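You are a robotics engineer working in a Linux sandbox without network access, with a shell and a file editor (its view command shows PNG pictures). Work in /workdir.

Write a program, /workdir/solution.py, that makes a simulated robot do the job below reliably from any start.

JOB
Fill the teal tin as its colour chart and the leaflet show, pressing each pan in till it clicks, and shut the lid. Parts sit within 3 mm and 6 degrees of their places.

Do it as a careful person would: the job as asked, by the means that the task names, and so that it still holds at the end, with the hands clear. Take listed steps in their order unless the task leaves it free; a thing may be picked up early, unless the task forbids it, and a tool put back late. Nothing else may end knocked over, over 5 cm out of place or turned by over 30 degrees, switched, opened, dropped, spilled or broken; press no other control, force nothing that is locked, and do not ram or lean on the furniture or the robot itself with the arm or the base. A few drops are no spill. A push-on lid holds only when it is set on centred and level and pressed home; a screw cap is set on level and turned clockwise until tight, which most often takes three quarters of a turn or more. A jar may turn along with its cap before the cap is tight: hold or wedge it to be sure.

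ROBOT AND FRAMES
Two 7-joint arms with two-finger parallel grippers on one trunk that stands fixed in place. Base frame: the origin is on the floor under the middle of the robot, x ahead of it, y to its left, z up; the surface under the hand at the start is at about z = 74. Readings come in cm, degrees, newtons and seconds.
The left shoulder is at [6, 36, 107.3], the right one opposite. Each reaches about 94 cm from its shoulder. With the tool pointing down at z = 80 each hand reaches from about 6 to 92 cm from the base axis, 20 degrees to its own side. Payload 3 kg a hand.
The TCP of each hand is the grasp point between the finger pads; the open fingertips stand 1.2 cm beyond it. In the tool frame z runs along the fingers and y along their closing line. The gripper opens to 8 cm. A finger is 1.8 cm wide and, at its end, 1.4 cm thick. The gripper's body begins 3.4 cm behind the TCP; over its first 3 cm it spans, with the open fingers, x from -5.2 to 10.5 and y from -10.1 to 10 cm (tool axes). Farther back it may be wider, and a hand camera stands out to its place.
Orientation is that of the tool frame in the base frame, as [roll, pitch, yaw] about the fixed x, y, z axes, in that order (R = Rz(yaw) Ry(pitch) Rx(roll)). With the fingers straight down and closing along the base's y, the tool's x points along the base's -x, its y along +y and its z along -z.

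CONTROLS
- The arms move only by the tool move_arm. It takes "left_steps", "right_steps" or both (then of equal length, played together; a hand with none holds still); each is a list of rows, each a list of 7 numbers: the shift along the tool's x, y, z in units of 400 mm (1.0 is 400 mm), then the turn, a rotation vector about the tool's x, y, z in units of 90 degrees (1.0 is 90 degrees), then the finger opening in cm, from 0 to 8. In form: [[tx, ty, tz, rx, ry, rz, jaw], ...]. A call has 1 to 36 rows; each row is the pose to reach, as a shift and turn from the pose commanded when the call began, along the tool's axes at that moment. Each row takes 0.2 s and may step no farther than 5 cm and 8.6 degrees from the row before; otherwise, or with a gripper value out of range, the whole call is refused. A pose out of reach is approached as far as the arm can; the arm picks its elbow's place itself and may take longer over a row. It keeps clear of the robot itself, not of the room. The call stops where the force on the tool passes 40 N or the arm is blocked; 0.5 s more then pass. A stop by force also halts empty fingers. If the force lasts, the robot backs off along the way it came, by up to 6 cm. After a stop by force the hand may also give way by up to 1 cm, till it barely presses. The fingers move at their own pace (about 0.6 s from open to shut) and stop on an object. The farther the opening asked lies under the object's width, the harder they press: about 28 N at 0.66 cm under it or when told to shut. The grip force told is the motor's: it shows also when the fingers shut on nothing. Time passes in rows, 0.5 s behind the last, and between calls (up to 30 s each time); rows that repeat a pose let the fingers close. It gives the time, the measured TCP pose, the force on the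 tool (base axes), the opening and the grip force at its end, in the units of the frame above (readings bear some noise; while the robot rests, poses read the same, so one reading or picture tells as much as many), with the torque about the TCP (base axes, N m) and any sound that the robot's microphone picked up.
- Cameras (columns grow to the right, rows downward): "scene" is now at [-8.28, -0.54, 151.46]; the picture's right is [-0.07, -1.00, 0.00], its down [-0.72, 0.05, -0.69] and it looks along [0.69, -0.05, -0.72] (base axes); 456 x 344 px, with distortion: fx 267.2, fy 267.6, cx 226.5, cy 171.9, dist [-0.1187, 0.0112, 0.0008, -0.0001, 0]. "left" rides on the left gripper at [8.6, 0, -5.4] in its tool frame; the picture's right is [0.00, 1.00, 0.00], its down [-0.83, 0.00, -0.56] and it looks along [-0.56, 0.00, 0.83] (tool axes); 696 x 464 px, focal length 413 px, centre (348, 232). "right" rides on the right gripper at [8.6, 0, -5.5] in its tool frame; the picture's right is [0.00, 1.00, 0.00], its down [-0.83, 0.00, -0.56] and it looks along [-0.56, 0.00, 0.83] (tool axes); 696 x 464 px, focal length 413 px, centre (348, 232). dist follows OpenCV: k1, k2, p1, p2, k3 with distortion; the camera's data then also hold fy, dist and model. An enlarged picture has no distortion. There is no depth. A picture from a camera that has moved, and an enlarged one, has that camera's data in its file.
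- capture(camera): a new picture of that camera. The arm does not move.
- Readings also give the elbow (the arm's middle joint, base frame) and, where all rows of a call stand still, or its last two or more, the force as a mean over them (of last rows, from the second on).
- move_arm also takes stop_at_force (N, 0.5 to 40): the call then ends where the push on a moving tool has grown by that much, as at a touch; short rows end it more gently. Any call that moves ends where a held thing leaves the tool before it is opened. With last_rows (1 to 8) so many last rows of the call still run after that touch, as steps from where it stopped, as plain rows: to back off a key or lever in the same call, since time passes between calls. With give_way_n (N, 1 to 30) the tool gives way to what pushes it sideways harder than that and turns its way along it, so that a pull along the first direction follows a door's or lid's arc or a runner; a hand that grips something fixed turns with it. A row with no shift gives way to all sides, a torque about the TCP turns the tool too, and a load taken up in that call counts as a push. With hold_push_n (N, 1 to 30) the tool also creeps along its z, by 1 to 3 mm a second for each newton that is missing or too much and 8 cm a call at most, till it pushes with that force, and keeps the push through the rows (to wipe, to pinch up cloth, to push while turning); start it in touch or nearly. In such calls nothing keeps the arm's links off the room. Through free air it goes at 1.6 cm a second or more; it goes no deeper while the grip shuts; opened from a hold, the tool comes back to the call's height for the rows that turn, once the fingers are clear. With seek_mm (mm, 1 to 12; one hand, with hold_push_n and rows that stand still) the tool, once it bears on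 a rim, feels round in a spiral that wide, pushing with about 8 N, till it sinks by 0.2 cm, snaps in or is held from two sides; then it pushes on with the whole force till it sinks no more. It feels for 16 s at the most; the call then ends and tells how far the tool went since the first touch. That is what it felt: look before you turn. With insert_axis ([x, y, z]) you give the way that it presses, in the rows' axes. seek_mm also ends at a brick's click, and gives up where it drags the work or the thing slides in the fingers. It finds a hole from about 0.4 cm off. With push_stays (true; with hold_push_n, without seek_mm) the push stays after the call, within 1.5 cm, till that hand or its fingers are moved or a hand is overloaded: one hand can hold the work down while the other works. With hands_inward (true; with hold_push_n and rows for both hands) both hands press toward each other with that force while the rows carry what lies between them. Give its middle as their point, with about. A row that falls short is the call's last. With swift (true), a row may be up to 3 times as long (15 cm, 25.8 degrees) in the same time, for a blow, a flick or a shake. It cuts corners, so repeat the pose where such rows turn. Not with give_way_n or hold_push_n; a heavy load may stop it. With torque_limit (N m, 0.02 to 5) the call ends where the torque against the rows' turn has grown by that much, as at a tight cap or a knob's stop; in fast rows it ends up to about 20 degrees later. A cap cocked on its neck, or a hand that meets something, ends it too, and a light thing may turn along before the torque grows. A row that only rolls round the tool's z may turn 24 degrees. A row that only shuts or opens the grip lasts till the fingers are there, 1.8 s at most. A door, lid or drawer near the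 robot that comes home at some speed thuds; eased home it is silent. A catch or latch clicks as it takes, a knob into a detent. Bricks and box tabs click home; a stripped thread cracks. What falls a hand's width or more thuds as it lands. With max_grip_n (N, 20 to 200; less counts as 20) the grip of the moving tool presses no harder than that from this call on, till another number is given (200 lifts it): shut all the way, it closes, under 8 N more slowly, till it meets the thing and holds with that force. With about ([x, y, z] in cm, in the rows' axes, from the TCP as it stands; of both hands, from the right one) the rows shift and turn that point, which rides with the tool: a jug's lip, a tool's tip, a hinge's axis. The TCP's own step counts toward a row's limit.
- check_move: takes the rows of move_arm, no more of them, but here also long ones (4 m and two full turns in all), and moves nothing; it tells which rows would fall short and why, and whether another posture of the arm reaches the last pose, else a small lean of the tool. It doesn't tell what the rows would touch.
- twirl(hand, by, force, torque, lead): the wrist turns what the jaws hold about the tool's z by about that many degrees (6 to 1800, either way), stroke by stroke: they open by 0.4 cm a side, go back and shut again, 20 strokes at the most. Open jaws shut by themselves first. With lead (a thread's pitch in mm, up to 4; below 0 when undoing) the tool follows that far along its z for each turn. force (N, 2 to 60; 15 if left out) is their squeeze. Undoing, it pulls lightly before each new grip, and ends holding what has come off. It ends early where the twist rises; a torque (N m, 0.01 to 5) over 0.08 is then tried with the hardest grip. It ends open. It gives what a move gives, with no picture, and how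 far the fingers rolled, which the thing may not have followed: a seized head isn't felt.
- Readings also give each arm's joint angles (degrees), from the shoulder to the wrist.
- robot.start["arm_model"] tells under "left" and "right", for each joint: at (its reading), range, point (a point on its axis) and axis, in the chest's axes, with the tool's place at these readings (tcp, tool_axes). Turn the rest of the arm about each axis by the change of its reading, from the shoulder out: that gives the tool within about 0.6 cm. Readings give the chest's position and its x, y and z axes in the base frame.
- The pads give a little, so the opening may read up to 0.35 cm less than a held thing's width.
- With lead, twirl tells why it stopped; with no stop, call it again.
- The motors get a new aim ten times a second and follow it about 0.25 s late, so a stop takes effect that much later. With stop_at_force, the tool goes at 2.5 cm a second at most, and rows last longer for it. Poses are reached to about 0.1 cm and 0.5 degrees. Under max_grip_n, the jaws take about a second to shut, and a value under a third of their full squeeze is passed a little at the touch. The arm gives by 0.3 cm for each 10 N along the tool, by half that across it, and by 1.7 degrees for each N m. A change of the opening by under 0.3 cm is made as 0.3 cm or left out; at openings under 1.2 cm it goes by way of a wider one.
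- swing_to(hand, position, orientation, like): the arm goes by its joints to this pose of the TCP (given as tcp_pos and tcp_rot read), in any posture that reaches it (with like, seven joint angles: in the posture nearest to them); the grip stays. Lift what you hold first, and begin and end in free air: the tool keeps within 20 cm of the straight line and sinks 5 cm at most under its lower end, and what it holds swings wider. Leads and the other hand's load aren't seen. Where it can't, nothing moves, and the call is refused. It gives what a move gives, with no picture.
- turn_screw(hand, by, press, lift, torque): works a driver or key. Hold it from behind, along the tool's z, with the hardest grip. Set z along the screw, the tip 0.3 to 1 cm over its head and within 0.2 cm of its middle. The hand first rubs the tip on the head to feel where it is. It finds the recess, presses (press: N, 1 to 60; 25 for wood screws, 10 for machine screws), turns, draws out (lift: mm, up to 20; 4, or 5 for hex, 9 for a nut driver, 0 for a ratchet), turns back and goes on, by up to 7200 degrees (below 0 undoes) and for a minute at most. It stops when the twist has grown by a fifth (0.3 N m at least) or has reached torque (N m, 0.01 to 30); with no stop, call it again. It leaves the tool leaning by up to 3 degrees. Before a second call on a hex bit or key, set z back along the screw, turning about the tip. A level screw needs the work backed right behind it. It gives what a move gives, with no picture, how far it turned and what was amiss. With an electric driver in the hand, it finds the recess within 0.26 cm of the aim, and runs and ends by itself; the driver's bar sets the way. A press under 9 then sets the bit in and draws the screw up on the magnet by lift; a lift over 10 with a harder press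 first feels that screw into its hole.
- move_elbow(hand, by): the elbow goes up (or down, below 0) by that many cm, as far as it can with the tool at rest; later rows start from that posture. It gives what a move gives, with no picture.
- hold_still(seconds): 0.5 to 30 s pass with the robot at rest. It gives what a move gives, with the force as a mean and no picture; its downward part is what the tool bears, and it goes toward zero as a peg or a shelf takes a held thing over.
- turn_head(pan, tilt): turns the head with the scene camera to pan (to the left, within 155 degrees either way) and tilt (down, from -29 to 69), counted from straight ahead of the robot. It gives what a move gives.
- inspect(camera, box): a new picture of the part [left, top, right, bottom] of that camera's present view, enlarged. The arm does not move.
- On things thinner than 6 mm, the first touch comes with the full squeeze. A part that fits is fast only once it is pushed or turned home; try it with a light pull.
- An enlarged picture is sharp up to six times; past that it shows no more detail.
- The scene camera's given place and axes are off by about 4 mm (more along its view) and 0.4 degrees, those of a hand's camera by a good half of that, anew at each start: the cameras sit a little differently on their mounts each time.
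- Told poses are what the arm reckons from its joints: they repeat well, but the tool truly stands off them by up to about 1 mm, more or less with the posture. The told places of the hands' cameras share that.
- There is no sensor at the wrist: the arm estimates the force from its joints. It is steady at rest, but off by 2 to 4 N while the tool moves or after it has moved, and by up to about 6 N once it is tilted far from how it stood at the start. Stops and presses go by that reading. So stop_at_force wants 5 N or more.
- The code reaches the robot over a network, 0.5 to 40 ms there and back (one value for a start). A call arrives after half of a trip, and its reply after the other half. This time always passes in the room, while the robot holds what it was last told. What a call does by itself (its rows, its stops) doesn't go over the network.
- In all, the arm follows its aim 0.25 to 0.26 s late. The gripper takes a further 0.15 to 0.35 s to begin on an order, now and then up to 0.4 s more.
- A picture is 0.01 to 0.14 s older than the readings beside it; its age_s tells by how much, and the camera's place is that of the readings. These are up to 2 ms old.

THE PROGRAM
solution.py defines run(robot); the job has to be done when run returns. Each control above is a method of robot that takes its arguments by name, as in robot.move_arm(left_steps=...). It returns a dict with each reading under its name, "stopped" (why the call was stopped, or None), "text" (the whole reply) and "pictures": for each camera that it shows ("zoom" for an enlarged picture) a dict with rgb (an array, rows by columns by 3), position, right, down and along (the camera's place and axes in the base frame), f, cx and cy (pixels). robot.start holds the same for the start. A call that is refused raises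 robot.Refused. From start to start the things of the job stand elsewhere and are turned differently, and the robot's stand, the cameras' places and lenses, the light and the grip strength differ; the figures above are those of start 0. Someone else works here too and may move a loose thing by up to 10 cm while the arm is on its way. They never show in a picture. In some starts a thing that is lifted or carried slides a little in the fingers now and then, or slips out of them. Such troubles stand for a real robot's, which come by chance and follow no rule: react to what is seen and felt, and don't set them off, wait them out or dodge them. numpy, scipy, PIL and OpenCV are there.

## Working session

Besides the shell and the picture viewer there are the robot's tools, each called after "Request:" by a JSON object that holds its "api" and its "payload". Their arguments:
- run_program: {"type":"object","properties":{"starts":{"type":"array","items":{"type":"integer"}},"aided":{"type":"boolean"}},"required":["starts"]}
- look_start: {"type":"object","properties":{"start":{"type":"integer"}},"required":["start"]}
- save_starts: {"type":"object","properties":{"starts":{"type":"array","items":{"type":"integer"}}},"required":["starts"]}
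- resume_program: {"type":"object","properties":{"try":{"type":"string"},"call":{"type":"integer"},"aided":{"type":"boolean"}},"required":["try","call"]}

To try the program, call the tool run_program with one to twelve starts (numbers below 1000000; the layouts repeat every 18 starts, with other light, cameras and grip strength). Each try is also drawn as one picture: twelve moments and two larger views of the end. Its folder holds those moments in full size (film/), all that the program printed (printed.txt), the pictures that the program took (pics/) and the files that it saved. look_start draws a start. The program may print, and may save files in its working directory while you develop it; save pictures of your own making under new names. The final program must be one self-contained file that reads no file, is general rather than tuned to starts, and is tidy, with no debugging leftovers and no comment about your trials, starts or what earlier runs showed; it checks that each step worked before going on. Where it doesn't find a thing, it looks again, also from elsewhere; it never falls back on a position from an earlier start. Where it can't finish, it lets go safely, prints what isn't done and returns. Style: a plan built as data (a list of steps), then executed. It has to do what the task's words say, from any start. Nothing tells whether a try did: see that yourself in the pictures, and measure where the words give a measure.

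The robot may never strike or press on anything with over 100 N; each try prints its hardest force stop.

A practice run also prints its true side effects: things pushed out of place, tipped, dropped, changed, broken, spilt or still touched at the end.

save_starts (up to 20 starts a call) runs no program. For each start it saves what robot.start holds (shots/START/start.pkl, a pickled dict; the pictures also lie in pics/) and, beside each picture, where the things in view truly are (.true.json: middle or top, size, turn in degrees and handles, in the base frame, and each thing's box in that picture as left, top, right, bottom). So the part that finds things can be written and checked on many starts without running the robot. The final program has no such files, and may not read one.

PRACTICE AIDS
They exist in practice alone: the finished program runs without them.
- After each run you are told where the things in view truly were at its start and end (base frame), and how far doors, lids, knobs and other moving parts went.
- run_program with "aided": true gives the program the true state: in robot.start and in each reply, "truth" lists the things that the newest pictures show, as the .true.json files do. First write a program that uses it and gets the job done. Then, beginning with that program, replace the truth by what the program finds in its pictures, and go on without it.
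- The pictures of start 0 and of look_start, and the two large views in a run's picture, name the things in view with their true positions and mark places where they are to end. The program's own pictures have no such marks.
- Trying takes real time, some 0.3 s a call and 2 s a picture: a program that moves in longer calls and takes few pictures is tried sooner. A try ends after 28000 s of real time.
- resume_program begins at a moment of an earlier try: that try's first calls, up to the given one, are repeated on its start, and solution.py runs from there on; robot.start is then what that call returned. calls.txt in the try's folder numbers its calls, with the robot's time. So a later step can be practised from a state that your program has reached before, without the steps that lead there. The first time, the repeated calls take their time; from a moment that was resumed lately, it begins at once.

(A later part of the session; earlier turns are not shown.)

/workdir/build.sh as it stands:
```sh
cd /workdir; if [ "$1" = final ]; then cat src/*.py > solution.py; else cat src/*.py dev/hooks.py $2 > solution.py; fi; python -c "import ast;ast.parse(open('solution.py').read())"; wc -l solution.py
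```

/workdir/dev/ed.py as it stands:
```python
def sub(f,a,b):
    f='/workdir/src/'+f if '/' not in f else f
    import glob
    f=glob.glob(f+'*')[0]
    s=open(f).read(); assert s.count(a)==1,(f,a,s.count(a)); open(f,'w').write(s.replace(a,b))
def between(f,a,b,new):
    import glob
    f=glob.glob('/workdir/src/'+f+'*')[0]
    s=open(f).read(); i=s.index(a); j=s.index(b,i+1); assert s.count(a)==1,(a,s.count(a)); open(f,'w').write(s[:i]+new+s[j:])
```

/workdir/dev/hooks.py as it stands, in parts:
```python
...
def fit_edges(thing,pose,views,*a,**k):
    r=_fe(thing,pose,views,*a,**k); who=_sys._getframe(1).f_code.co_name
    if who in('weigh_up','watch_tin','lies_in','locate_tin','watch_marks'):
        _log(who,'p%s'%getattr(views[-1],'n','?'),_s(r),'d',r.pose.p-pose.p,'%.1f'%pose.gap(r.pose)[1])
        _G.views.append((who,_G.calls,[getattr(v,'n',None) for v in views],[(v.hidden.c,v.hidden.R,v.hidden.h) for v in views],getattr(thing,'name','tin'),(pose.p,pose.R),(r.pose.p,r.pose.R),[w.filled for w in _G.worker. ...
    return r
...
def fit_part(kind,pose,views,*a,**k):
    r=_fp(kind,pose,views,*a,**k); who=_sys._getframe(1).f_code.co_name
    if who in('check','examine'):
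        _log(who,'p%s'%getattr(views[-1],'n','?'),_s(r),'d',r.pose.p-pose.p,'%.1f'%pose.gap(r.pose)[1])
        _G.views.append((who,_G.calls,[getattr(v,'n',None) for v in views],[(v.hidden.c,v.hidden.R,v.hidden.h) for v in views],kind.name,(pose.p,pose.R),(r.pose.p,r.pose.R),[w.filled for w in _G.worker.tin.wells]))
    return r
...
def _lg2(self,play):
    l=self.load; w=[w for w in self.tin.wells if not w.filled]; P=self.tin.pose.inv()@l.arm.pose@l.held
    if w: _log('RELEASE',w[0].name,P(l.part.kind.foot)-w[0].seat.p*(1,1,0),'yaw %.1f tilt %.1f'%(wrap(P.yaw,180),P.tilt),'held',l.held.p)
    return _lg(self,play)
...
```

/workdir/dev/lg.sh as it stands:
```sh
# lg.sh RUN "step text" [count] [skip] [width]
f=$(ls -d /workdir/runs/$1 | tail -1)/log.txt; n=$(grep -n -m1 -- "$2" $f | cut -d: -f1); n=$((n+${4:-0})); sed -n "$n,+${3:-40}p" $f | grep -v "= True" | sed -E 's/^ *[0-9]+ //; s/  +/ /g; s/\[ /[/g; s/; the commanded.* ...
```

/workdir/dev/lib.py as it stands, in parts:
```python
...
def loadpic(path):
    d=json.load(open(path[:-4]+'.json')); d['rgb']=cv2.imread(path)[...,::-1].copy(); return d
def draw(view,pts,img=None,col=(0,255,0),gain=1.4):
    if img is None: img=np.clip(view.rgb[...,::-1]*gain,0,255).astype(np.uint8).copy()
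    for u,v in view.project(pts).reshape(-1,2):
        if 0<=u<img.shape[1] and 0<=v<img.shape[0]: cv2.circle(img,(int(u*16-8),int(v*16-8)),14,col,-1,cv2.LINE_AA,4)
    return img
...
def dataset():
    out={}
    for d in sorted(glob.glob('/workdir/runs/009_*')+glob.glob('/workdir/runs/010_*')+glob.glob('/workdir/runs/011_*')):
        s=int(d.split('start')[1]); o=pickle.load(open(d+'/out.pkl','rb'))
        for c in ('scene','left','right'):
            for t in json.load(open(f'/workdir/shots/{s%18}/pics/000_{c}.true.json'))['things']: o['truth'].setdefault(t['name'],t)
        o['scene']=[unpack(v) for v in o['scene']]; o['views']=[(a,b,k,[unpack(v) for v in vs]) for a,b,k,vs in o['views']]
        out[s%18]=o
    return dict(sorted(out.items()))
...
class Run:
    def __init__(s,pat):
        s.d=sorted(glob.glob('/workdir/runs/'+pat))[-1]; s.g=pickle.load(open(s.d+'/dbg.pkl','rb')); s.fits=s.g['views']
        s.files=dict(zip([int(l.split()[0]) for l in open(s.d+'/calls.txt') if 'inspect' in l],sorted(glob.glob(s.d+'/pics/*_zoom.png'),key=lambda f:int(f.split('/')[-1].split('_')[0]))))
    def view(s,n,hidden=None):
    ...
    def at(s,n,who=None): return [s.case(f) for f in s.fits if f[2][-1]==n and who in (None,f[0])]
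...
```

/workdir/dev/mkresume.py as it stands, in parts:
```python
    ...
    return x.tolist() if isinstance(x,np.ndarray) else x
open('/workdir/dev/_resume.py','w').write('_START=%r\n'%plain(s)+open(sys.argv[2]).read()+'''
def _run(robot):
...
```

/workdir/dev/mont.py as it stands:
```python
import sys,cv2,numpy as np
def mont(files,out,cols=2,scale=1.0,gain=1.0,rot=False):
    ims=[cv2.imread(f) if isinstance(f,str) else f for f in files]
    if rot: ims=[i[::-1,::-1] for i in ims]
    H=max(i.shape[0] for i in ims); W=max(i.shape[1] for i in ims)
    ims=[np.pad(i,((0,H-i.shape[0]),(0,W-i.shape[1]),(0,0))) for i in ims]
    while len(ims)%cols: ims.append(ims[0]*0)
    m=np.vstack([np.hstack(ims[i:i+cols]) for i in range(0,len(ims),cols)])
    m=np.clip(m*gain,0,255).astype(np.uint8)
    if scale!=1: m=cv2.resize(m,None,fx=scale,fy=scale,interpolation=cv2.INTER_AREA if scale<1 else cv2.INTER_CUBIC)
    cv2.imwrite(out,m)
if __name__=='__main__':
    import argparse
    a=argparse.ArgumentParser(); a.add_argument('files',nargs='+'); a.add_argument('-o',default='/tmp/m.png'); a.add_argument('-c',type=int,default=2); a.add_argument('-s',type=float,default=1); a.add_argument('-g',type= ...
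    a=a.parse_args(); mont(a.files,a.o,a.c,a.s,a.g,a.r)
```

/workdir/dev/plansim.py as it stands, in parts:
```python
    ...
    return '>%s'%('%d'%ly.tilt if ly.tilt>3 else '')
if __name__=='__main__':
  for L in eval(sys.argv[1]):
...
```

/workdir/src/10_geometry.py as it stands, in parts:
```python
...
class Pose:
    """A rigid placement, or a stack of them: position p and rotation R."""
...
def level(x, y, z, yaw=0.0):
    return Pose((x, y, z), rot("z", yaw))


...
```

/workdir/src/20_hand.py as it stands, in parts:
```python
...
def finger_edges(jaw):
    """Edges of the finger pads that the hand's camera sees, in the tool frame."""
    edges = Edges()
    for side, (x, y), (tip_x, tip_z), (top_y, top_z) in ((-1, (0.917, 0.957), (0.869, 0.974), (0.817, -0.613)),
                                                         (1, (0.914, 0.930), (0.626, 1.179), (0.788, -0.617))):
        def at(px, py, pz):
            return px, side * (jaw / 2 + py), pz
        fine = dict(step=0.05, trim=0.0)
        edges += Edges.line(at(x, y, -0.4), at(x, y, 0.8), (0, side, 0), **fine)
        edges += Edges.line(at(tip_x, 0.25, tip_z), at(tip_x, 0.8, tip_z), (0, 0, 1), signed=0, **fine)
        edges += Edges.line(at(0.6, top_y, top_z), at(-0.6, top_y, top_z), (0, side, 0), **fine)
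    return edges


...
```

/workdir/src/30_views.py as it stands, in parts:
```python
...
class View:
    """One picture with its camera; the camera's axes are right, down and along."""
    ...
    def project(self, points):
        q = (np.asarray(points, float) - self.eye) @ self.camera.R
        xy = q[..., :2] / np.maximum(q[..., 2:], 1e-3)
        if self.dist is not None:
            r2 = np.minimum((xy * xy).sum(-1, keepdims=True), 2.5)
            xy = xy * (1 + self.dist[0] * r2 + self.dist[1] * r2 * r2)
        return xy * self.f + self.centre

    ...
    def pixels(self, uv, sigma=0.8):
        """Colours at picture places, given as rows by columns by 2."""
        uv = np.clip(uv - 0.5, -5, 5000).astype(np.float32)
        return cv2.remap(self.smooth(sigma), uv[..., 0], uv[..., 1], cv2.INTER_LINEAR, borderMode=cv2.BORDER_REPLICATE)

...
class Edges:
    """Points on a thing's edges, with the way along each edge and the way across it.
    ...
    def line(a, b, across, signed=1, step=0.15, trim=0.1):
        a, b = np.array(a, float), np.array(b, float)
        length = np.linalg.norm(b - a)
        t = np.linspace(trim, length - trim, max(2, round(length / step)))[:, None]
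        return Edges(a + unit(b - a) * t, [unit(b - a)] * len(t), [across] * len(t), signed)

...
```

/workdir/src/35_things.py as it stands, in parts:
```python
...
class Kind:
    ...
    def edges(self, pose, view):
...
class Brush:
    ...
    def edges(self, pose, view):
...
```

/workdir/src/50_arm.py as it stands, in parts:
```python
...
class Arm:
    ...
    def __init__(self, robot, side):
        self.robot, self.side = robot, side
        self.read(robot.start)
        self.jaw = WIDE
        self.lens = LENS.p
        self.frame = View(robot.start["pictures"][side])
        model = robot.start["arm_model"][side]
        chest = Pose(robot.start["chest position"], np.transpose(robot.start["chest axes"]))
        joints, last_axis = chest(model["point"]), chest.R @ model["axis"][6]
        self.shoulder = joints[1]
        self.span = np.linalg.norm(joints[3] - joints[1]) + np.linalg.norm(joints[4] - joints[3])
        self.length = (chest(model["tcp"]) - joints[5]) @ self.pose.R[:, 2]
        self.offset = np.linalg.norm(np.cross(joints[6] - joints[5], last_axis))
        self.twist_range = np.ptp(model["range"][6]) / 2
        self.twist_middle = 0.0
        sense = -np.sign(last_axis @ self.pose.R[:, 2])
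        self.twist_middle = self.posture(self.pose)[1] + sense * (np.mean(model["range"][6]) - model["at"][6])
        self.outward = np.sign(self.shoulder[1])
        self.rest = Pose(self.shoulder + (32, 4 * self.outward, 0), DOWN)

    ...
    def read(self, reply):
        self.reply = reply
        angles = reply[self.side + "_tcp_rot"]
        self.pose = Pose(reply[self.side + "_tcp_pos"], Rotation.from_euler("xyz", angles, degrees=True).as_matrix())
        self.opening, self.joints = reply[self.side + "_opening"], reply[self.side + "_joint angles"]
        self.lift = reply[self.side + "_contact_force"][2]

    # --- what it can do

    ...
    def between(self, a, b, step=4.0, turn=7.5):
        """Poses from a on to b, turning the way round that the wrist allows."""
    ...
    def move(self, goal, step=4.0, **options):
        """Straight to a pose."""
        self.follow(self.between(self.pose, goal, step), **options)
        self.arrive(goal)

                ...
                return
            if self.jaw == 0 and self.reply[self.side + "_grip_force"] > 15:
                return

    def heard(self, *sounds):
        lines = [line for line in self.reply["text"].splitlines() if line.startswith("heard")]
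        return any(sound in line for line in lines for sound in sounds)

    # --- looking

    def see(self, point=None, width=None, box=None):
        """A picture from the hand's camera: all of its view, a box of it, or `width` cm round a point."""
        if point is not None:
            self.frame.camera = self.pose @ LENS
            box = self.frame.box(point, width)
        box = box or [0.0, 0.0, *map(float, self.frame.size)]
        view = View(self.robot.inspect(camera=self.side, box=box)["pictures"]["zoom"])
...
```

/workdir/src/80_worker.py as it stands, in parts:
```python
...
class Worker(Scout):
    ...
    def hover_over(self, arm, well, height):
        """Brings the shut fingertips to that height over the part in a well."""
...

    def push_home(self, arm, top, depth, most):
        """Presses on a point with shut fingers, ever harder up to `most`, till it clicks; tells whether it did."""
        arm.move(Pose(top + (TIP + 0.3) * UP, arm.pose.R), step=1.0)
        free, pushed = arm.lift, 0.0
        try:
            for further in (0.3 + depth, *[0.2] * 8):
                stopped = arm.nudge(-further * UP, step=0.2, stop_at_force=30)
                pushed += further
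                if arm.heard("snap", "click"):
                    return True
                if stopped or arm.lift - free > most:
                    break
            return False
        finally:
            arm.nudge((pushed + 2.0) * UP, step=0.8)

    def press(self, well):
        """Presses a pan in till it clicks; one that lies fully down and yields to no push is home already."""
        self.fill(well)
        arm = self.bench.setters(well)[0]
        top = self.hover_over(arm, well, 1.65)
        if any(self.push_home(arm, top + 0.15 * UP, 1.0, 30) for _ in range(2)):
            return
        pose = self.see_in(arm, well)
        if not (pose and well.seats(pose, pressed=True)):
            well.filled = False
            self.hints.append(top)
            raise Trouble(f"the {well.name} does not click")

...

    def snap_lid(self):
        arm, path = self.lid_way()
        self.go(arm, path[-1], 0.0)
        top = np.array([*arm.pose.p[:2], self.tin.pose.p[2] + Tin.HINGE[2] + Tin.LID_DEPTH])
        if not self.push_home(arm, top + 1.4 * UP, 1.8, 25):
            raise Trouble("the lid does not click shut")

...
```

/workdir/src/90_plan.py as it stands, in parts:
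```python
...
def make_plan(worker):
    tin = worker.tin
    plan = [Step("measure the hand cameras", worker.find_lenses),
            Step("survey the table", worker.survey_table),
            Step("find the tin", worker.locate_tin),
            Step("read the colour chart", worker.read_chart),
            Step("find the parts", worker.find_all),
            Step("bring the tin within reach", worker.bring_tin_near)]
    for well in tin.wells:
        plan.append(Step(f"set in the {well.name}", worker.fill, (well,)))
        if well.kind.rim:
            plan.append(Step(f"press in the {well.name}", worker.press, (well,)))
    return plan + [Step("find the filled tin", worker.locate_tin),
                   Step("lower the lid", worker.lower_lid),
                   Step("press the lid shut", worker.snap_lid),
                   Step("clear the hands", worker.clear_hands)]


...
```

```bash
cd /workdir; cat > dev/last.py <<'E'
# last.py RUN first count out : montage of zoom pictures of a run without a log (by call number)
import sys; sys.path.insert(0,'/workdir/dev')
import glob,cv2,numpy as np
d=sorted(glob.glob('/workdir/runs/'+sys.argv[1]))[-1]
fs=sorted(glob.glob(d+'/pics/*_zoom.png'),key=lambda f:int(f.split('/')[-1].split('_')[0]))
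cs=[int(l.split()[0]) for l in open(d+'/calls.txt') if 'inspect' in l]
sel=[(c,f) for c,f in zip(cs,fs) if c>=int(sys.argv[2])][:int(sys.argv[3])]
ims=[]
for c,f in sel:
    im=cv2.resize(cv2.imread(f),(348,232),interpolation=cv2.INTER_AREA); im=np.clip(im*1.25,0,255).astype(np.uint8); cv2.putText(im,'c%d %s'%(c,f.split('/')[-1][:3]),(4,16),0,0.55,(0,255,255),2); ims.append(im)
while len(ims)%4: ims.append(ims[0]*0)
cv2.imwrite(sys.argv[4],np.vstack([np.hstack(ims[i:i+4]) for i in range(0,len(ims),4)]))
E
python dev/last.py '027_start76' 85 20 /tmp/c9_b.png
```

```text
(no output)
```

View /tmp/c9_b.png

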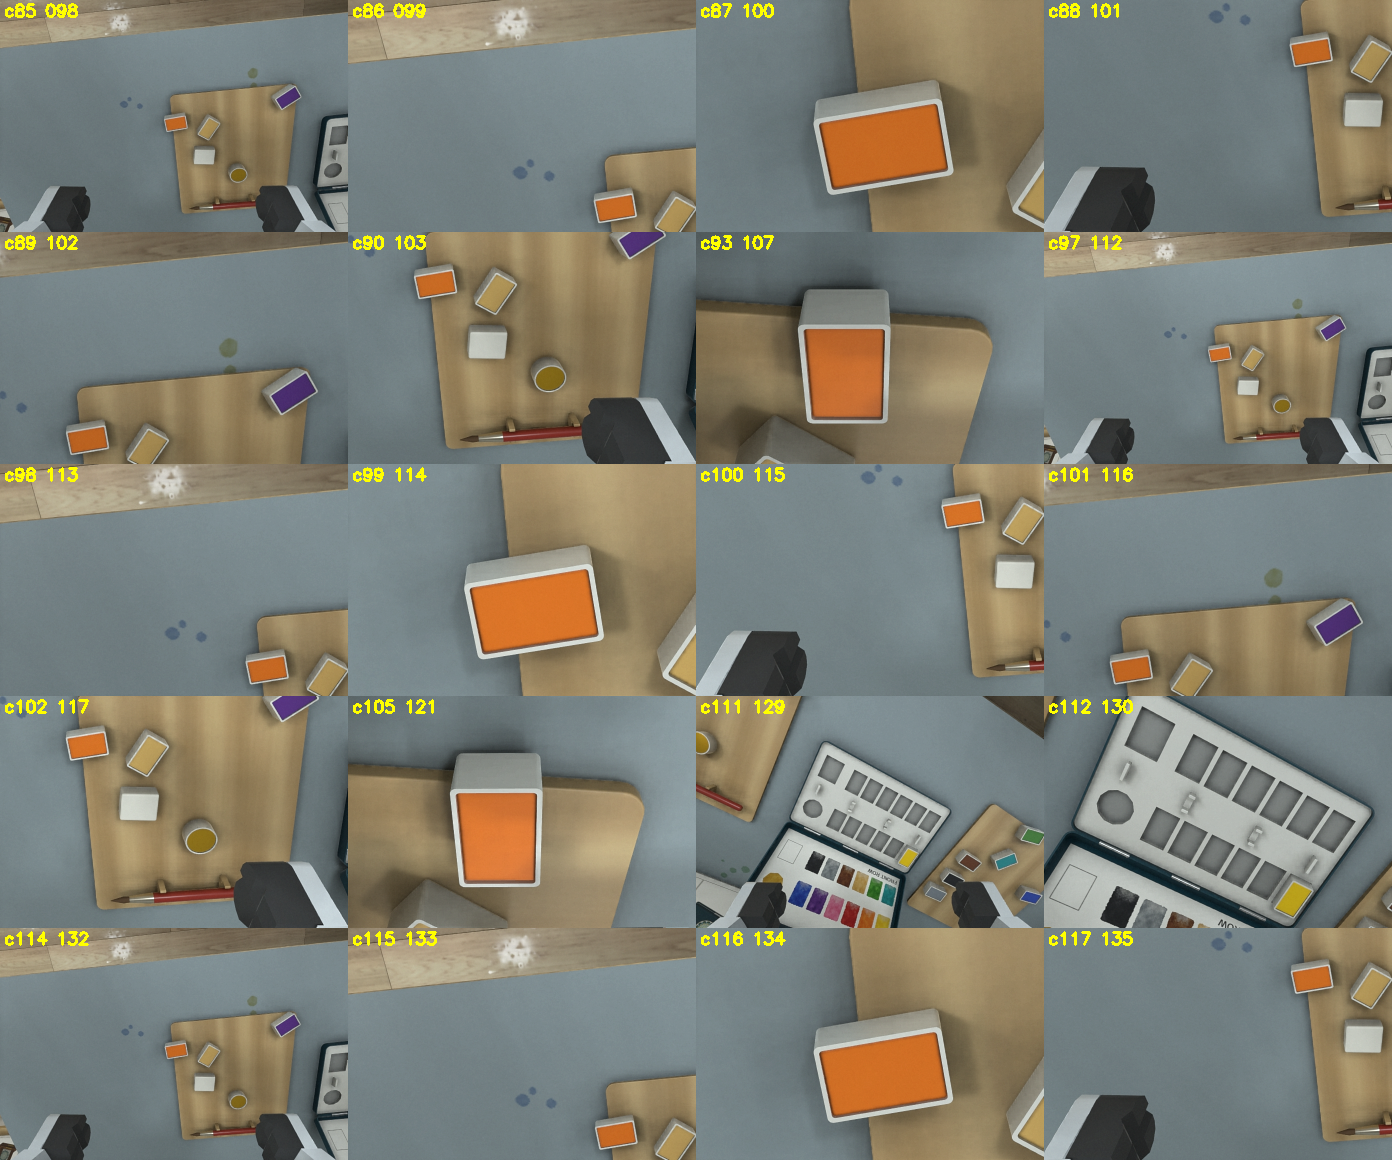

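```bash
cd /workdir; python - <<'E'
import sys; sys.path.insert(0,'/workdir/dev')
from lib import *
d='runs/027_start76/pics/'
true=level(53.5,-39.9,75.4,5+90)
ims=[]
for n in (100,107,114,121):
    v=View(loadpic(d+'%03d_zoom.png'%n))
    for yaw in (5,95):
        f=fit_part(PAN,level(53.5,-39.9,75.4,yaw),[v],(0.4,0.15,0.05))
        print(n,yaw,f.pose.p,'yaw %.1f tilt %.1f'%(f.pose.yaw,f.pose.tilt),round(f.score,2),f.seen,f.spread)
        if yaw==5: ims.append(draw(v,PAN.edges(f.pose,v).at(f.pose).points,gain=1.1))
cv2.imwrite('/tmp/c9_c.png',np.vstack([np.hstack(ims[:2]),np.hstack(ims[2:])]))
E
```

```text
100 5 [ 53.576 -39.937  76.144] yaw 4.9 tilt 0.0 0.98 189 [0.011 0.002 0.028 0.02  0.02  0.101]
100 95 [ 53.272 -39.812  75.542] yaw 97.9 tilt 17.3 0.29 202 [0.047 0.008 0.113 0.609 0.358 0.262]
107 5 [ 53.568 -39.963  76.178] yaw 4.9 tilt 0.0 0.98 181 [0.002 0.01  0.011 0.02  0.02  0.093]
107 95 [ 53.522 -39.772  75.125] yaw 95.6 tilt 0.0 0.45 189 [0.005 0.022 0.03  0.02  0.02  0.245]
114 5 [ 53.564 -39.93   76.135] yaw 4.9 tilt 0.0 0.98 202 [0.011 0.002 0.027 0.02  0.02  0.098]
114 95 [ 53.247 -39.726  75.562] yaw 98.5 tilt 17.2 0.33 202 [0.041 0.005 0.098 0.342 0.334 0.261]
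121 5 [ 53.588 -39.951  76.174] yaw 4.9 tilt 0.0 0.98 181 [0.002 0.01  0.01  0.02  0.02  0.092]
121 95 [ 53.395 -40.096  75.554] yaw 95.2 tilt 0.0 0.44 189 [0.007 0.037 0.047 0.02  0.02  0.27 ]
```

View /tmp/c9_c.png

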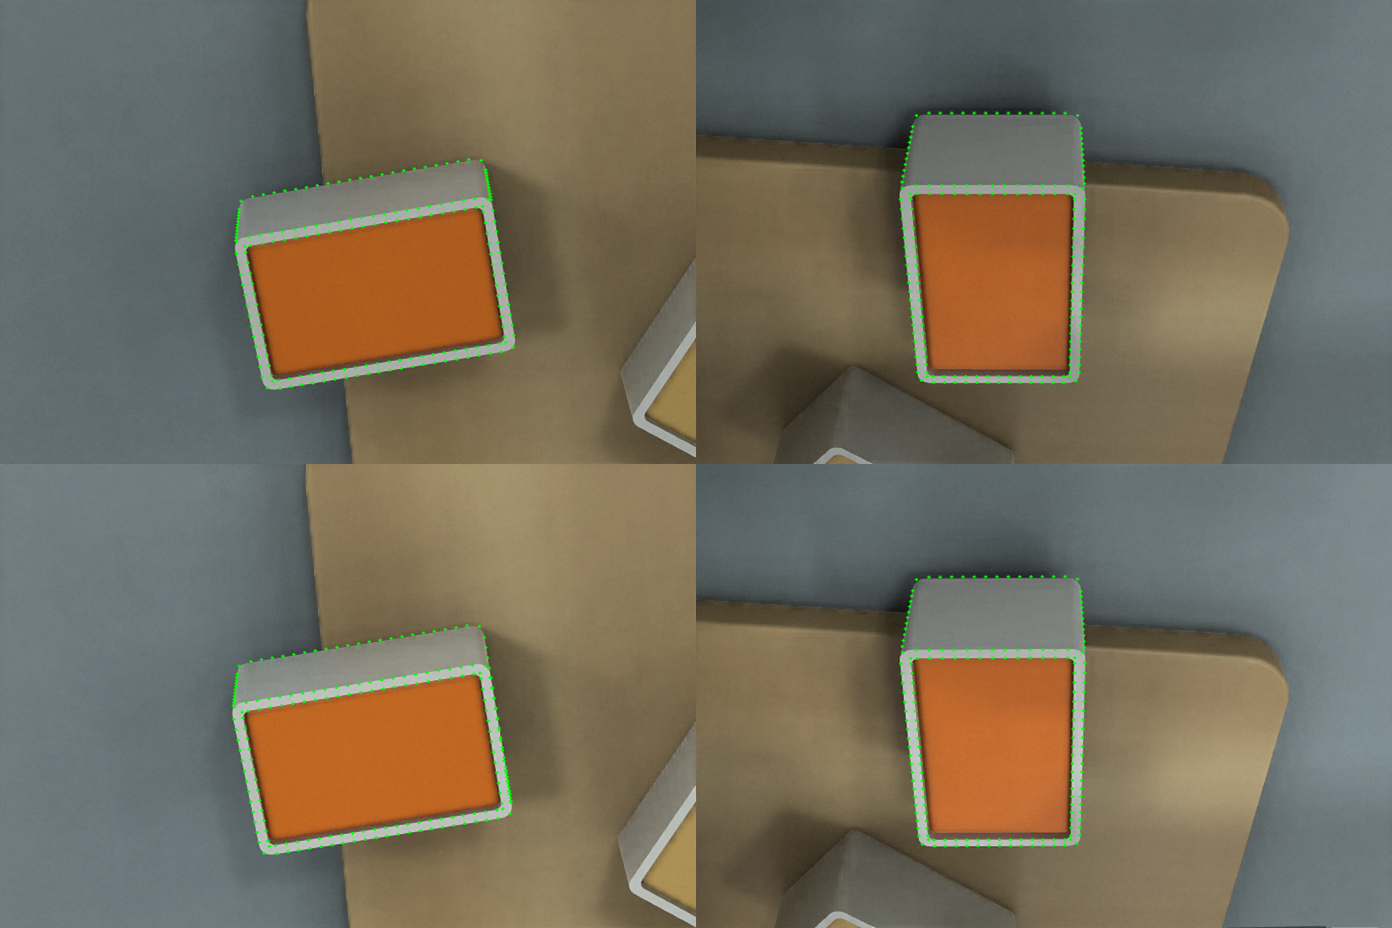

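```bash
cd /workdir; python - <<'E'
exec(open('dev/ed.py').read())
sub('50','''        self.robot, self.side = robot, side
        self.read(robot.start)''','''        self.robot, self.side, self.sounds = robot, side, []
        self.read(robot.start)''')
sub('50','''        self.lift = reply[self.side + "_contact_force"][2]
''','''        self.lift = reply[self.side + "_contact_force"][2]
        self.sounds += [line for line in reply["text"].splitlines() if line.startswith("heard")]
''')
between('50','    def heard(self, *sounds):','    # --- looking','')
between('80','    def push_home(self, arm, top, depth, most):','        arm.move(Pose(top + (TIP + 0.3)','''    def listen(self):
        for arm in self.arms:
            arm.sounds.clear()

    def clicked(self):
        """Whether anything has clicked home since the listening began."""
        return any("click" in sound or "snap" in sound for arm in self.arms for sound in arm.sounds)

    def push_home(self, arm, top, depth, most):
        """Presses on a point with shut fingers, ever harder up to `most`, till it has clicked; tells whether it has."""
''')
sub('80','''                if arm.heard("snap", "click"):''','''                if self.clicked():''')
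sub('80','''        top = self.hover_over(arm, well, 1.65)
''','''        top = self.hover_over(arm, well, 1.65)
        self.listen()
''')
sub('80','''    def snap_lid(self):
''','''    def snap_lid(self):
        """Presses the lid home; its catch may have taken already, as it came down."""
''')
sub('90','''                   Step("lower the lid", worker.lower_lid),''','''                   Step("listen for the lid's catch", worker.listen),
                   Step("lower the lid", worker.lower_lid),''')
E
sh build.sh dev; sed -n '/def grip/,/def see/p' src/50_arm.py
```

```text
2427 solution.py
    def grip(self, jaw):
        self.jaw = float(np.clip(jaw, 0, WIDE))
        for _ in range(3):
            before = self.opening
            self.play([Pose()] * 3)
            if abs(self.opening - self.jaw) < 0.2 or abs(self.opening - before) < 0.05:
                return
            if self.jaw == 0 and self.reply[self.side + "_grip_force"] > 15:
                return

    # --- looking

    def see(self, point=None, width=None, box=None):
```

Request:
{"api": "run_program", "payload": {"starts": [76,81]}}

```text
start 76: the program ran to its end; ended at 271 s after 230 calls; force stops 0; side effects: none; picture: runs/036_start76/film.png
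truly, at the start (base frame, cm): teal tin middle [62.3, -4.2, 74.8], turned -89.0 degrees; white eraser middle [60.0, -35.7, 75.4], turned -7.0 degrees; travel brush middle [70.6, -30.5, 76.2], turned -90.0 degrees; large green pan middle [52.3, 20.3, 75.4], turned -167.0 degrees; large red pan middle [66.1, 20.9, 75.4], turned -53.0 degrees; large grey pan middle [69.3, 13.3, 75.4], turned 2.0 degrees; large blue pan middle [61.6, 28.7, 75.4], turned -169.0 degrees; large yellow pan middle [51.5, 8.5, 74.8], turned 53.0 degrees; large brown pan middle [61.1, 14.5, 75.4], turned -4.0 degrees; large pink pan middle [71.0, 26.1, 75.4], turned 18.0 degrees; large black pan middle [65.4, 14.3, 75.4], turned 180.0 degrees; large teal pan middle [58.0, 19.7, 75.4], turned -124.0 degrees; large purple pan middle [51.0, -22.7, 75.4], turned 32.0 degrees; large beige pan middle [54.9, -34.8, 75.4], turned 55.0 degrees; large orange pan middle [53.5, -39.9, 75.4], turned 5.0 degrees; round gold pan middle [64.1, -30.0, 75.4], turned 155.0 degrees
truly, at the end (base frame, cm): teal tin middle [62.3, -4.2, 74.8], turned -89.0 degrees; white eraser middle [60.0, -35.7, 75.4], turned -7.0 degrees; travel brush middle [70.6, -30.5, 76.2], turned -90.0 degrees; large green pan middle [52.3, 20.3, 75.4], turned -167.0 degrees; large red pan middle [66.1, 20.9, 75.4], turned -53.0 degrees; large grey pan middle [69.3, 13.3, 75.4], turned 2.0 degrees; large blue pan middle [61.6, 28.7, 75.4], turned -169.0 degrees; large yellow pan middle [65.7, 5.1, 75.1], turned 90.0 degrees; large brown pan middle [61.1, 14.5, 75.4], turned -4.0 degrees; large pink pan middle [71.0, 26.1, 75.4], turned 18.0 degrees; large black pan middle [65.4, 14.3, 75.4], turned 180.0 degrees; large teal pan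 middle [58.0, 19.7, 75.4], turned -124.0 degrees; large purple pan middle [51.0, -22.7, 75.4], turned 32.0 degrees; large beige pan middle [54.9, -34.8, 75.4], turned 55.0 degrees; large orange pan middle [53.5, -39.9, 75.4], turned 5.0 degrees; round gold pan middle [64.1, -30.0, 75.4], turned 155.0 degrees
set in the back row, pan 2: the pan is not where it was
set in the back row, pan 2: the pan is not where it was
set in the back row, pan 2: the pan is not where it was
set in the back row, pan 2: the pan is not where it was
set in the back row, pan 2: the pan is not where it was
set in the back row, pan 2: the pan is not where it was
set in the back row, pan 2: the pan is not where it was
set in the back row, pan 2: the pan is not where it was
set in the back row, pan 2: the pan is not where it was
set in the back row, pan 2: the pan is not where it was
Not done: set in the back row, pan 2; press in the back row, pan 2; set in the back row, pan 3; press in the back row, pan 3; set in the back row, pan 4; press in the back row, pan 4; set in the back row, pan 5; press in the back row, pan 5; set in the back row, pan 6; press in the back row, pan 6; set in the front row, pan 1; press in the front row, pan 1; set in the front row, pan 2; press in the front row, pan 2; set in the front row, pan 3; press in the front row, pan 3; set in the front row, pan 4; press in the front row, pan 4; set in the front row, pan 5; press in the front row, pan 5; set in the front row, pan 6; press in the front row, pan 6; set in the eraser; set in the round pan; press in the round pan; set in the brush; find the filled tin; listen for the lid's catch; lower the lid; press the lid shut
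calls 230 real 158 s

start 81: the program ran to its end; ended at 596 s after 489 calls; force stops 0; side effects: none; picture: runs/036_start81/film.png
truly, at the start (base frame, cm): teal tin middle [62.3, -10.5, 74.8], turned -90.0 degrees; white eraser middle [56.9, -40.2, 75.4], turned 19.0 degrees; travel brush middle [67.8, -34.4, 76.2], turned -87.0 degrees; large green pan middle [52.5, 22.9, 75.4], turned 121.0 degrees; large red pan middle [55.3, 12.1, 75.4], turned 87.0 degrees; large grey pan middle [52.3, 2.6, 74.8], turned 93.0 degrees; large blue pan middle [55.1, 17.7, 75.4], turned -166.0 degrees; large yellow pan middle [64.8, 13.5, 75.4], turned -96.0 degrees; large brown pan middle [61.1, 4.0, 74.8], turned 43.0 degrees; large pink pan middle [70.2, 23.8, 75.4], turned 83.0 degrees; large black pan middle [71.7, 16.0, 75.4], turned -90.0 degrees; large teal pan middle [58.8, 23.8, 75.4], turned -165.0 degrees; large purple pan middle [59.0, -26.1, 75.4], turned -5.0 degrees; large beige pan middle [53.7, -32.8, 75.4], turned -16.0 degrees; large orange pan middle [64.3, -42.4, 75.4], turned 75.0 degrees; round gold pan middle [63.6, -27.6, 75.4], turned -102.0 degrees
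truly, at the end (base frame, cm): teal tin middle [62.8, -10.5, 74.8], turned -90.0 degrees; white eraser middle [59.4, -19.0, 75.1], turned -90.0 degrees; travel brush middle [62.8, -10.4, 75.5], turned -90.0 degrees; large green pan middle [59.3, -4.0, 75.1], turned -90.0 degrees; large red pan middle [66.3, -6.7, 75.1], turned -90.0 degrees; large grey pan middle [59.3, -12.1, 75.1], turned 91.0 degrees; large blue pan middle [66.3, -14.8, 75.1], turned 90.0 degrees; large yellow pan middle [66.3, -1.3, 75.1], turned -90.0 degrees; large brown pan middle [59.3, -9.4, 75.1], turned -90.0 degrees; large pink pan middle [66.3, -9.4, 75.1], turned 90.0 degrees; large black pan middle [59.3, -14.8, 75.1], turned -90.0 degrees; large teal pan middle [59.3, -1.3, 75.1], turned -90.0 degrees; large purple pan middle [66.3, -12.1, 75.1], turned -89.0 degrees; large beige pan middle [59.3, -6.7, 75.1], turned -90.0 degrees; large orange pan middle [66.3, -4.0, 75.1], turned 90.0 degrees; round gold pan middle [66.3, -19.0, 75.1], turned -83.0 degrees
The tin is filled and shut.
calls 489 real 303 s
```

```bash
cd /workdir; grep -h " lens " runs/036_start76/log.txt; sh dev/lg.sh '036_start76' 'STEP set in the back row, pan 2' 26 0 170; grep -m3 "locate_tin p" runs/036_start76/log.txt | cut -c1-150; echo; grep -h " lens " runs/0[123]*/log.txt | awk '{$1="";$2="";print}' | sort -u | awk 'NR%4==0' | cut -c1-60 | tr '\n' ';'
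```

```text
   1 c3    lens left True [ 8.58  0.1  -5.47]
   2 c6    lens right True [ 9.11 -0.36 -5.26]
c73 #### STEP set in the back row, pan 2
c73 fill back row, pan 2
c73 take pan([53.04 -40.36 76.02] y4.9 t0.0)[1.02 0.54 0.26] G(right ([0. 0. 1.2] y-90.0 t0.0) 3.5)
c74 . l 13 [55.68 10.05 107.36] [179.7 -0.1 152.9] F [1. 2. 1.] o 0.0
c75 . l swing_to [37.99 40.03 107.31] [-179.8 -0.1 179.8] F [-0. 1. 1.] o 0.0
c76 . r 17 [53.06 -40.21 98.52] [179.9 0. -84.8] F [-1. 0. 1.] o 3.46
c77 . r 5 [53.11 -40.35 80.69] [-179.8 0. -85.3] F [-1. -1. 1.] o 3.46
c77 check right pan([53.04 -40.36 76.02] y4.9 t0.0)[1.02 0.54 0.26]
c78 check p78 ([53.09 -40.57 75.9 ] y6.9 t0.0) s0.30 n181) d [0.05 -0.21 -0.12] 2.0
c78 check p78 ([53.13 -40.58 75.94] y6.8 t0.0) s0.31 n109) d [0.1 -0.23 -0.08] 1.8
c78 = False
c78 !! take the pan is not where it was
c78 !! fill the pan is not where it was
c78 recover
c79 . r 5 [53.07 -40.32 83.68] [-179.8 0. -85.3] F [-1. 0. 1.] o 3.46
c79 fill back row, pan 2
c79 find_all
c79 scan [53.04 -40.36 74.97] 0
c80 . r 17 [49.92 -40.13 99.5 ] [174.9 -8.4 -153.8] F [-0. 0. 0.] o 8.0
c81 . r 6 [48.33 -39.93 99.48] [179.6 -14.1 175.2] F [0. -0. -1.] o 8.0
c83 check right pan([52.97 -40.28 76.01] y4.9 t0.0)
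c84 check p84 ([52.95 -40.27 76.03] y4.9 t0.0) s0.98 n189) d [-0.02 0.01 0.02] 0.1
c87 take pan([52.95 -40.27 76.03] y4.9 t0.0)[1.03 0.53 0.19] G(right ([0. 0. 1.2] y-90.0 t0.0) 3.5)
c88 . r 17 [52.95 -40.25 99.45] [180. -0.3 -85.4] F [-0. 0. -0.] o 3.48
c89 . r 7 [52.97 -40.32 80.71] [-179.9 0.2 -84.9] F [-1. -0. 0.] o 3.48
c89 check right pan([52.95 -40.27 76.03] y4.9 t0.0)[1.03 0.53 0.19]
   8 c17    locate_tin p17 Fit(([62.04 -4.76 75.36] y-89.2 t0.1) s1.00 n2707) d [-0.    0.   -0.01] 0.1
  70 c109    locate_tin p109 Fit(([62.07 -4.76 75.39] y-89.2 t0.1) s0.99 n2689) d [0.   0.01 0.  ] 0.0
  83 c126    locate_tin p126 Fit(([62.08 -4.76 75.37] y-89.2 t0.1) s1.00 n2690) d [-0.    0.01 -0.  ] 0.0

  lens left True [ 8.26 -0.05 -5.21];  lens left True [ 8.47 0.09 -5.43];  lens left True [ 8.51 -0. -5.34];  lens left True [ 8.59 0.06 -5.37];  lens left True [ 8.64 0.02 -5.51];  lens left True [ 8.75 0. -5.5 ];  lens left True [ 8.95 -0.16 -5.37];  lens right True [ 8.28 -0.21 -5.11];  lens right True [ 8.33 -0.09 -5.22];  lens right True [ 8.46 0.06 -5.29];  lens right True [ 8.55 0.05 -5.42];  lens right True [ 8.58 0.11 -5.73];  lens right True [ 8.78 0.03 -5.52];  lens right True [ 8.86 0.22 -5.52];  lens right True [ 9.11 -0.36 -5.26];
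```

```bash
cd /workdir; cat > dev/lensdbg.py <<'E'
import sys; sys.path.insert(0,'/workdir/dev')
from lib import *
def lens_views(d,k):
    fs=sorted(glob.glob(d+'/pics/*_zoom.png'),key=lambda f:int(f.split('/')[-1].split('_')[0]))[2*k:2*k+2]
    vs=[View(loadpic(f)) for f in fs]
    for v in vs: v.camera=Pose(LENS.p,LENS.R)
    return vs
if __name__=='__main__':
    vs=lens_views('runs/036_start76',1); e=finger_edges(7.99)
    res=[]
    for s in itertools.product((-0.6,-0.2,0.2,0.6),repeat=3):
        f=fit_edges(e,Pose(s),vs,(0.35,0.15,0.06),(0.3,)*3+(0.01,)*3); res.append((round(f.score,2),tuple((LENS.p-f.pose.p).round(2).tolist()),f))
    res.sort(key=lambda r:-r[0]); seen=[]
    for r in res:
        if all(np.linalg.norm(np.subtract(r[1],q[1]))>0.1 for q in seen): seen.append(r); print(r[:2],r[2].seen)
        if len(seen)>6: break
    rows=[]
    for p in (seen[0][2].pose,Pose(LENS.p-(9.11,-0.36,-5.26))):
        rows.append(np.hstack([draw(v,e.at(p).points,gain=1.6) for v in vs]))
    cv2.imwrite('/tmp/c9_d.png',np.vstack(rows))
E
python dev/lensdbg.py
```

```text
(1.0, (8.5, 0.02, -4.79)) 70
(0.66, (9.63, 0.75, -5.03)) 70
(0.66, (8.63, -0.06, -4.88)) 72
(0.6, (9.1, -0.36, -5.25)) 80
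(0.58, (8.16, -0.21, -5.0)) 98
(0.57, (9.18, -0.41, -5.31)) 80
(0.57, (9.31, -0.5, -5.41)) 84
```

View /tmp/c9_d.png

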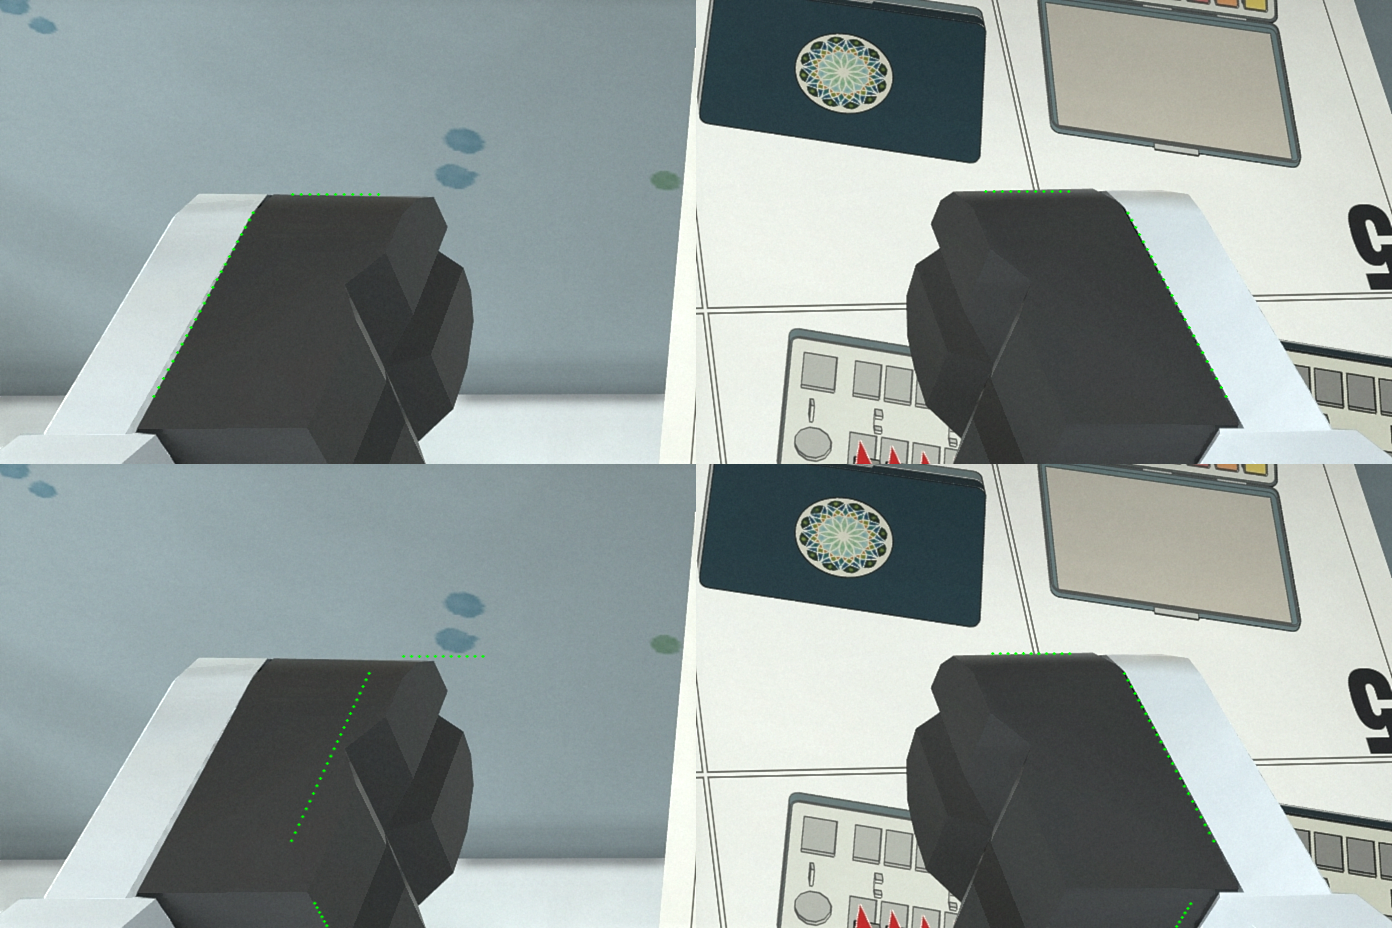

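```bash
cd /workdir; nproc; cat > dev/lenstest.py <<'E'
import sys; sys.path.insert(0,'/workdir/dev')
from lensdbg import *
from multiprocessing import Pool
e=finger_edges(7.99)
STARTS=sorted(itertools.product((0,-0.4,0.4,-0.8,0.8),repeat=3),key=np.linalg.norm)
def cal(vs,lens):
    for v in vs: v.camera=Pose(lens,LENS.R)
    fits=[]
    for s in STARTS:
        fits.append(fit_edges(e,Pose(s),vs,(0.35,0.15,0.06),(0.3,)*3+(0.01,)*3))
        if fits[-1].score>0.93: break
    b=max(fits,key=lambda f:f.score); return lens-b.pose.p,b.score,b.seen,len(fits),max([f.score for f in fits if f.pose.gap(b.pose)[0]>0.15],default=0)
def job(a):
    d,k=a; cv2.setNumThreads(1); vs=lens_views(d,k); t=time.time(); l,s,n,c,w=cal(vs,LENS.p); t=time.time()-t
    rng=np.random.default_rng(1); out=[]
    for _ in range(4):
        l2,s2,n2,c2,w2=cal(vs,l+rng.normal(0,0.45,3)); out.append((np.linalg.norm(l2-l),s2,w2))
    return d[5:],k,l,s,n,c,t,np.array(out)
if __name__=='__main__':
    ds={}
    for d in sorted(glob.glob('runs/02[0-7]_*')+glob.glob('runs/01[5-9]_*')):
        fs=sorted(glob.glob(d+'/pics/00*_zoom.png'))
        if [f[-12:-9] for f in fs[:4]]==['002','003','005','006']: ds[d.split('start')[1]]=d
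    R=Pool(4).map(job,[(d,k) for d in ds.values() for k in (0,1)])
    print(len(R),'std',np.std([r[2] for r in R],0),'mean',np.mean([r[2] for r in R],0))
    print('scores',np.sort([r[3] for r in R])[:12],'max tries',max(r[5] for r in R),'max t',max(r[6] for r in R))
    O=np.concatenate([r[7] for r in R]); print('offset test: err',np.sort(O[:,0])[-8:],'best wrong score',np.sort(O[:,2])[-8:])
    for r in R:
        if r[3]<0.93 or r[7][:,0].max()>0.05: print(r[:6],r[7].T)
E
OMP_NUM_THREADS=1 python dev/lenstest.py 2>&1 | cut -c1-200 | head -60
```

```text
2
70 std [0.217 0.138 0.235] mean [ 8.567 -0.038 -5.455]
scores [0.936 0.938 0.942 0.953 0.988 0.99  0.99  0.994 0.995 0.995 0.995 0.998] max tries 7 max t 0.21710443496704102
offset test: err [0.004 0.004 0.005 0.007 0.007 0.008 0.487 0.488] best wrong score [0.83  0.832 0.836 0.844 0.851 0.853 0.853 0.873]
('027_start76', 1, array([ 8.504,  0.019, -4.787]), 1.0, 70, 2) [[0.001 0.488 0.487 0.001]
 [1.    0.986 0.986 1.   ]
 [0.    0.    0.    0.   ]]
```

```bash
cd /workdir; python - <<'E'
import sys; sys.path.insert(0,'/workdir/dev')
from lenstest import *
vs=lens_views('runs/027_start76',1); l=np.array([8.504,0.019,-4.787]); rng=np.random.default_rng(1); rows=[]
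print(len(e))
for _ in range(4):
    st=l+rng.normal(0,0.45,3); r=cal(vs,st); print(st,r)
    if np.linalg.norm(r[0]-l)>0.1 and not rows: rows.append(np.hstack([draw(v,e.at(Pose(st-r[0])).points,gain=1.6) for v in vs]))
cv2.imwrite('/tmp/c9_e.png',np.vstack(rows))
E
```

```text
118
[ 8.66   0.389 -4.638] (array([ 8.504,  0.019, -4.786]), 1.0, 70, 1, 0)
[ 7.918  0.426 -4.586] (array([ 8.157,  0.243, -4.528]), 0.9857142857142858, 70, 1, 0)
[ 8.262  0.281 -4.623] (array([ 8.158,  0.243, -4.528]), 0.9857142857142858, 70, 1, 0)
[ 8.636  0.032 -4.541] (array([ 8.504,  0.019, -4.786]), 1.0, 70, 1, 0)
```

View /tmp/c9_e.png

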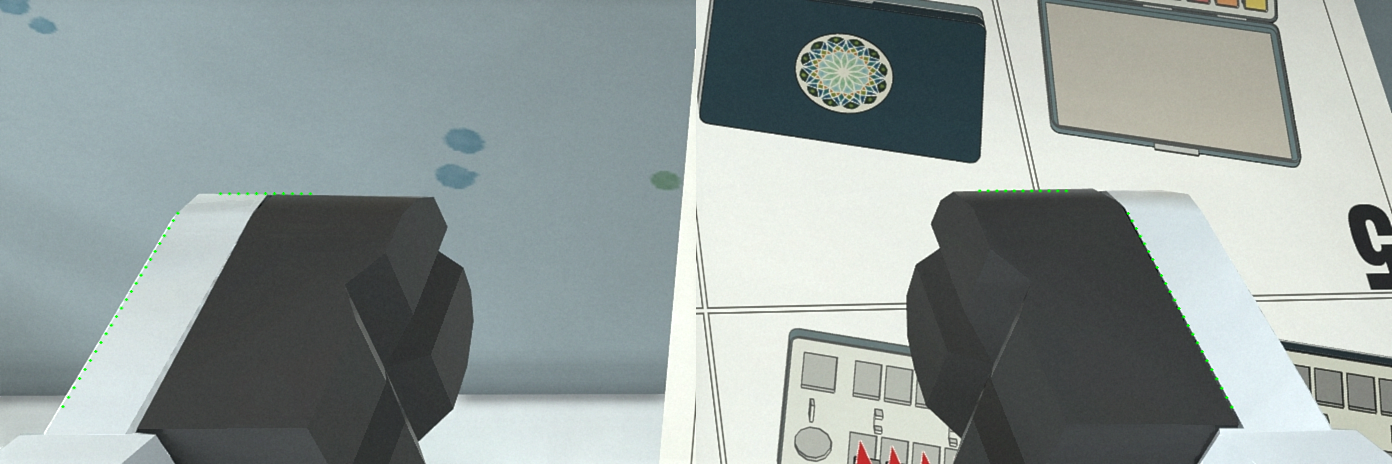

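```bash
cd /workdir; python - <<'E' 2>&1 | tail -12
import sys; sys.path.insert(0,'/workdir/dev')
from lenstest import *
res={-1:[],1:[]}
for d in sorted(glob.glob('runs/027_*')):
  for k in (0,1):
    vs=lens_views(d,k); l=cal(vs,LENS.p)[0]
    for v in vs: v.camera=Pose(l,LENS.R)
    for side,v in zip((-1,1),vs):
        ys=[]
        for z in (-0.4,0.2,0.8):
            Y=np.arange(1.15,1.7,0.005); P=np.array([[(0.9,side*(7.99/2+y),z+dz) for y in Y] for dz in (-0.03,0,0.03)])
            c=v.pixels(v.project(P)).mean(0); g=np.linalg.norm(c[2:]-c[:-2],axis=1); ys.append(Y[1:-1][g.argmax()])
        res[side].append(ys)
for s in res: print(s,np.median(res[s],0),np.percentile(res[s],[10,90],0).T)
E
```

```text
-1 [1.462 1.455 1.452] [[1.44  1.496]
 [1.439 1.465]
 [1.43  1.46 ]]
1 [1.435 1.425 1.427] [[1.42  1.456]
 [1.415 1.44 ]
 [1.409 1.473]]
```

```bash
cd /workdir; python - <<'E'
exec(open('dev/ed.py').read())
sub('20','''    """Edges of the finger pads that the hand's camera sees, in the tool frame."""''','''    """Edges of the fingers and their pads that the hand's camera sees, in the tool frame."""''')
sub('20','''        edges += Edges.line(at(tip_x''','''        edges += Edges.line(at(0.9, y + 0.5, -0.4), at(0.9, y + 0.5, 0.8), (0, side, 0), signed=0, **fine)
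        edges += Edges.line(at(tip_x''')
s=open('dev/lenstest.py').read()
s=s.replace("if fits[-1].score>0.93: break","if fits[-1].score>0.96: break").replace("Pool(4)","Pool(2)").replace("r[3]<0.93","r[3]<0.85")
s=s.replace("print('scores'","print('margin',np.sort(np.concatenate([r[7][:,1]-r[7][:,2] for r in R]))[:8]); print('scores'")
open('dev/lenstest.py','w').write(s)
E
OMP_NUM_THREADS=1 python dev/lenstest.py 2>&1 | cut -c1-200 | head -30
```

```text
70 std [0.217 0.138 0.235] mean [ 8.568 -0.038 -5.454]
margin [0.117 0.144 0.161 0.166 0.171 0.179 0.186 0.193]
scores [0.933 0.948 0.965 0.979 0.981 0.99  0.99  0.991 0.991 0.992 0.993 0.995] max tries 125 max t 1.26279878616333
offset test: err [0.002 0.003 0.003 0.003 0.003 0.005 0.006 0.02 ] best wrong score [0.805 0.807 0.813 0.82  0.829 0.834 0.854 0.88 ]
```

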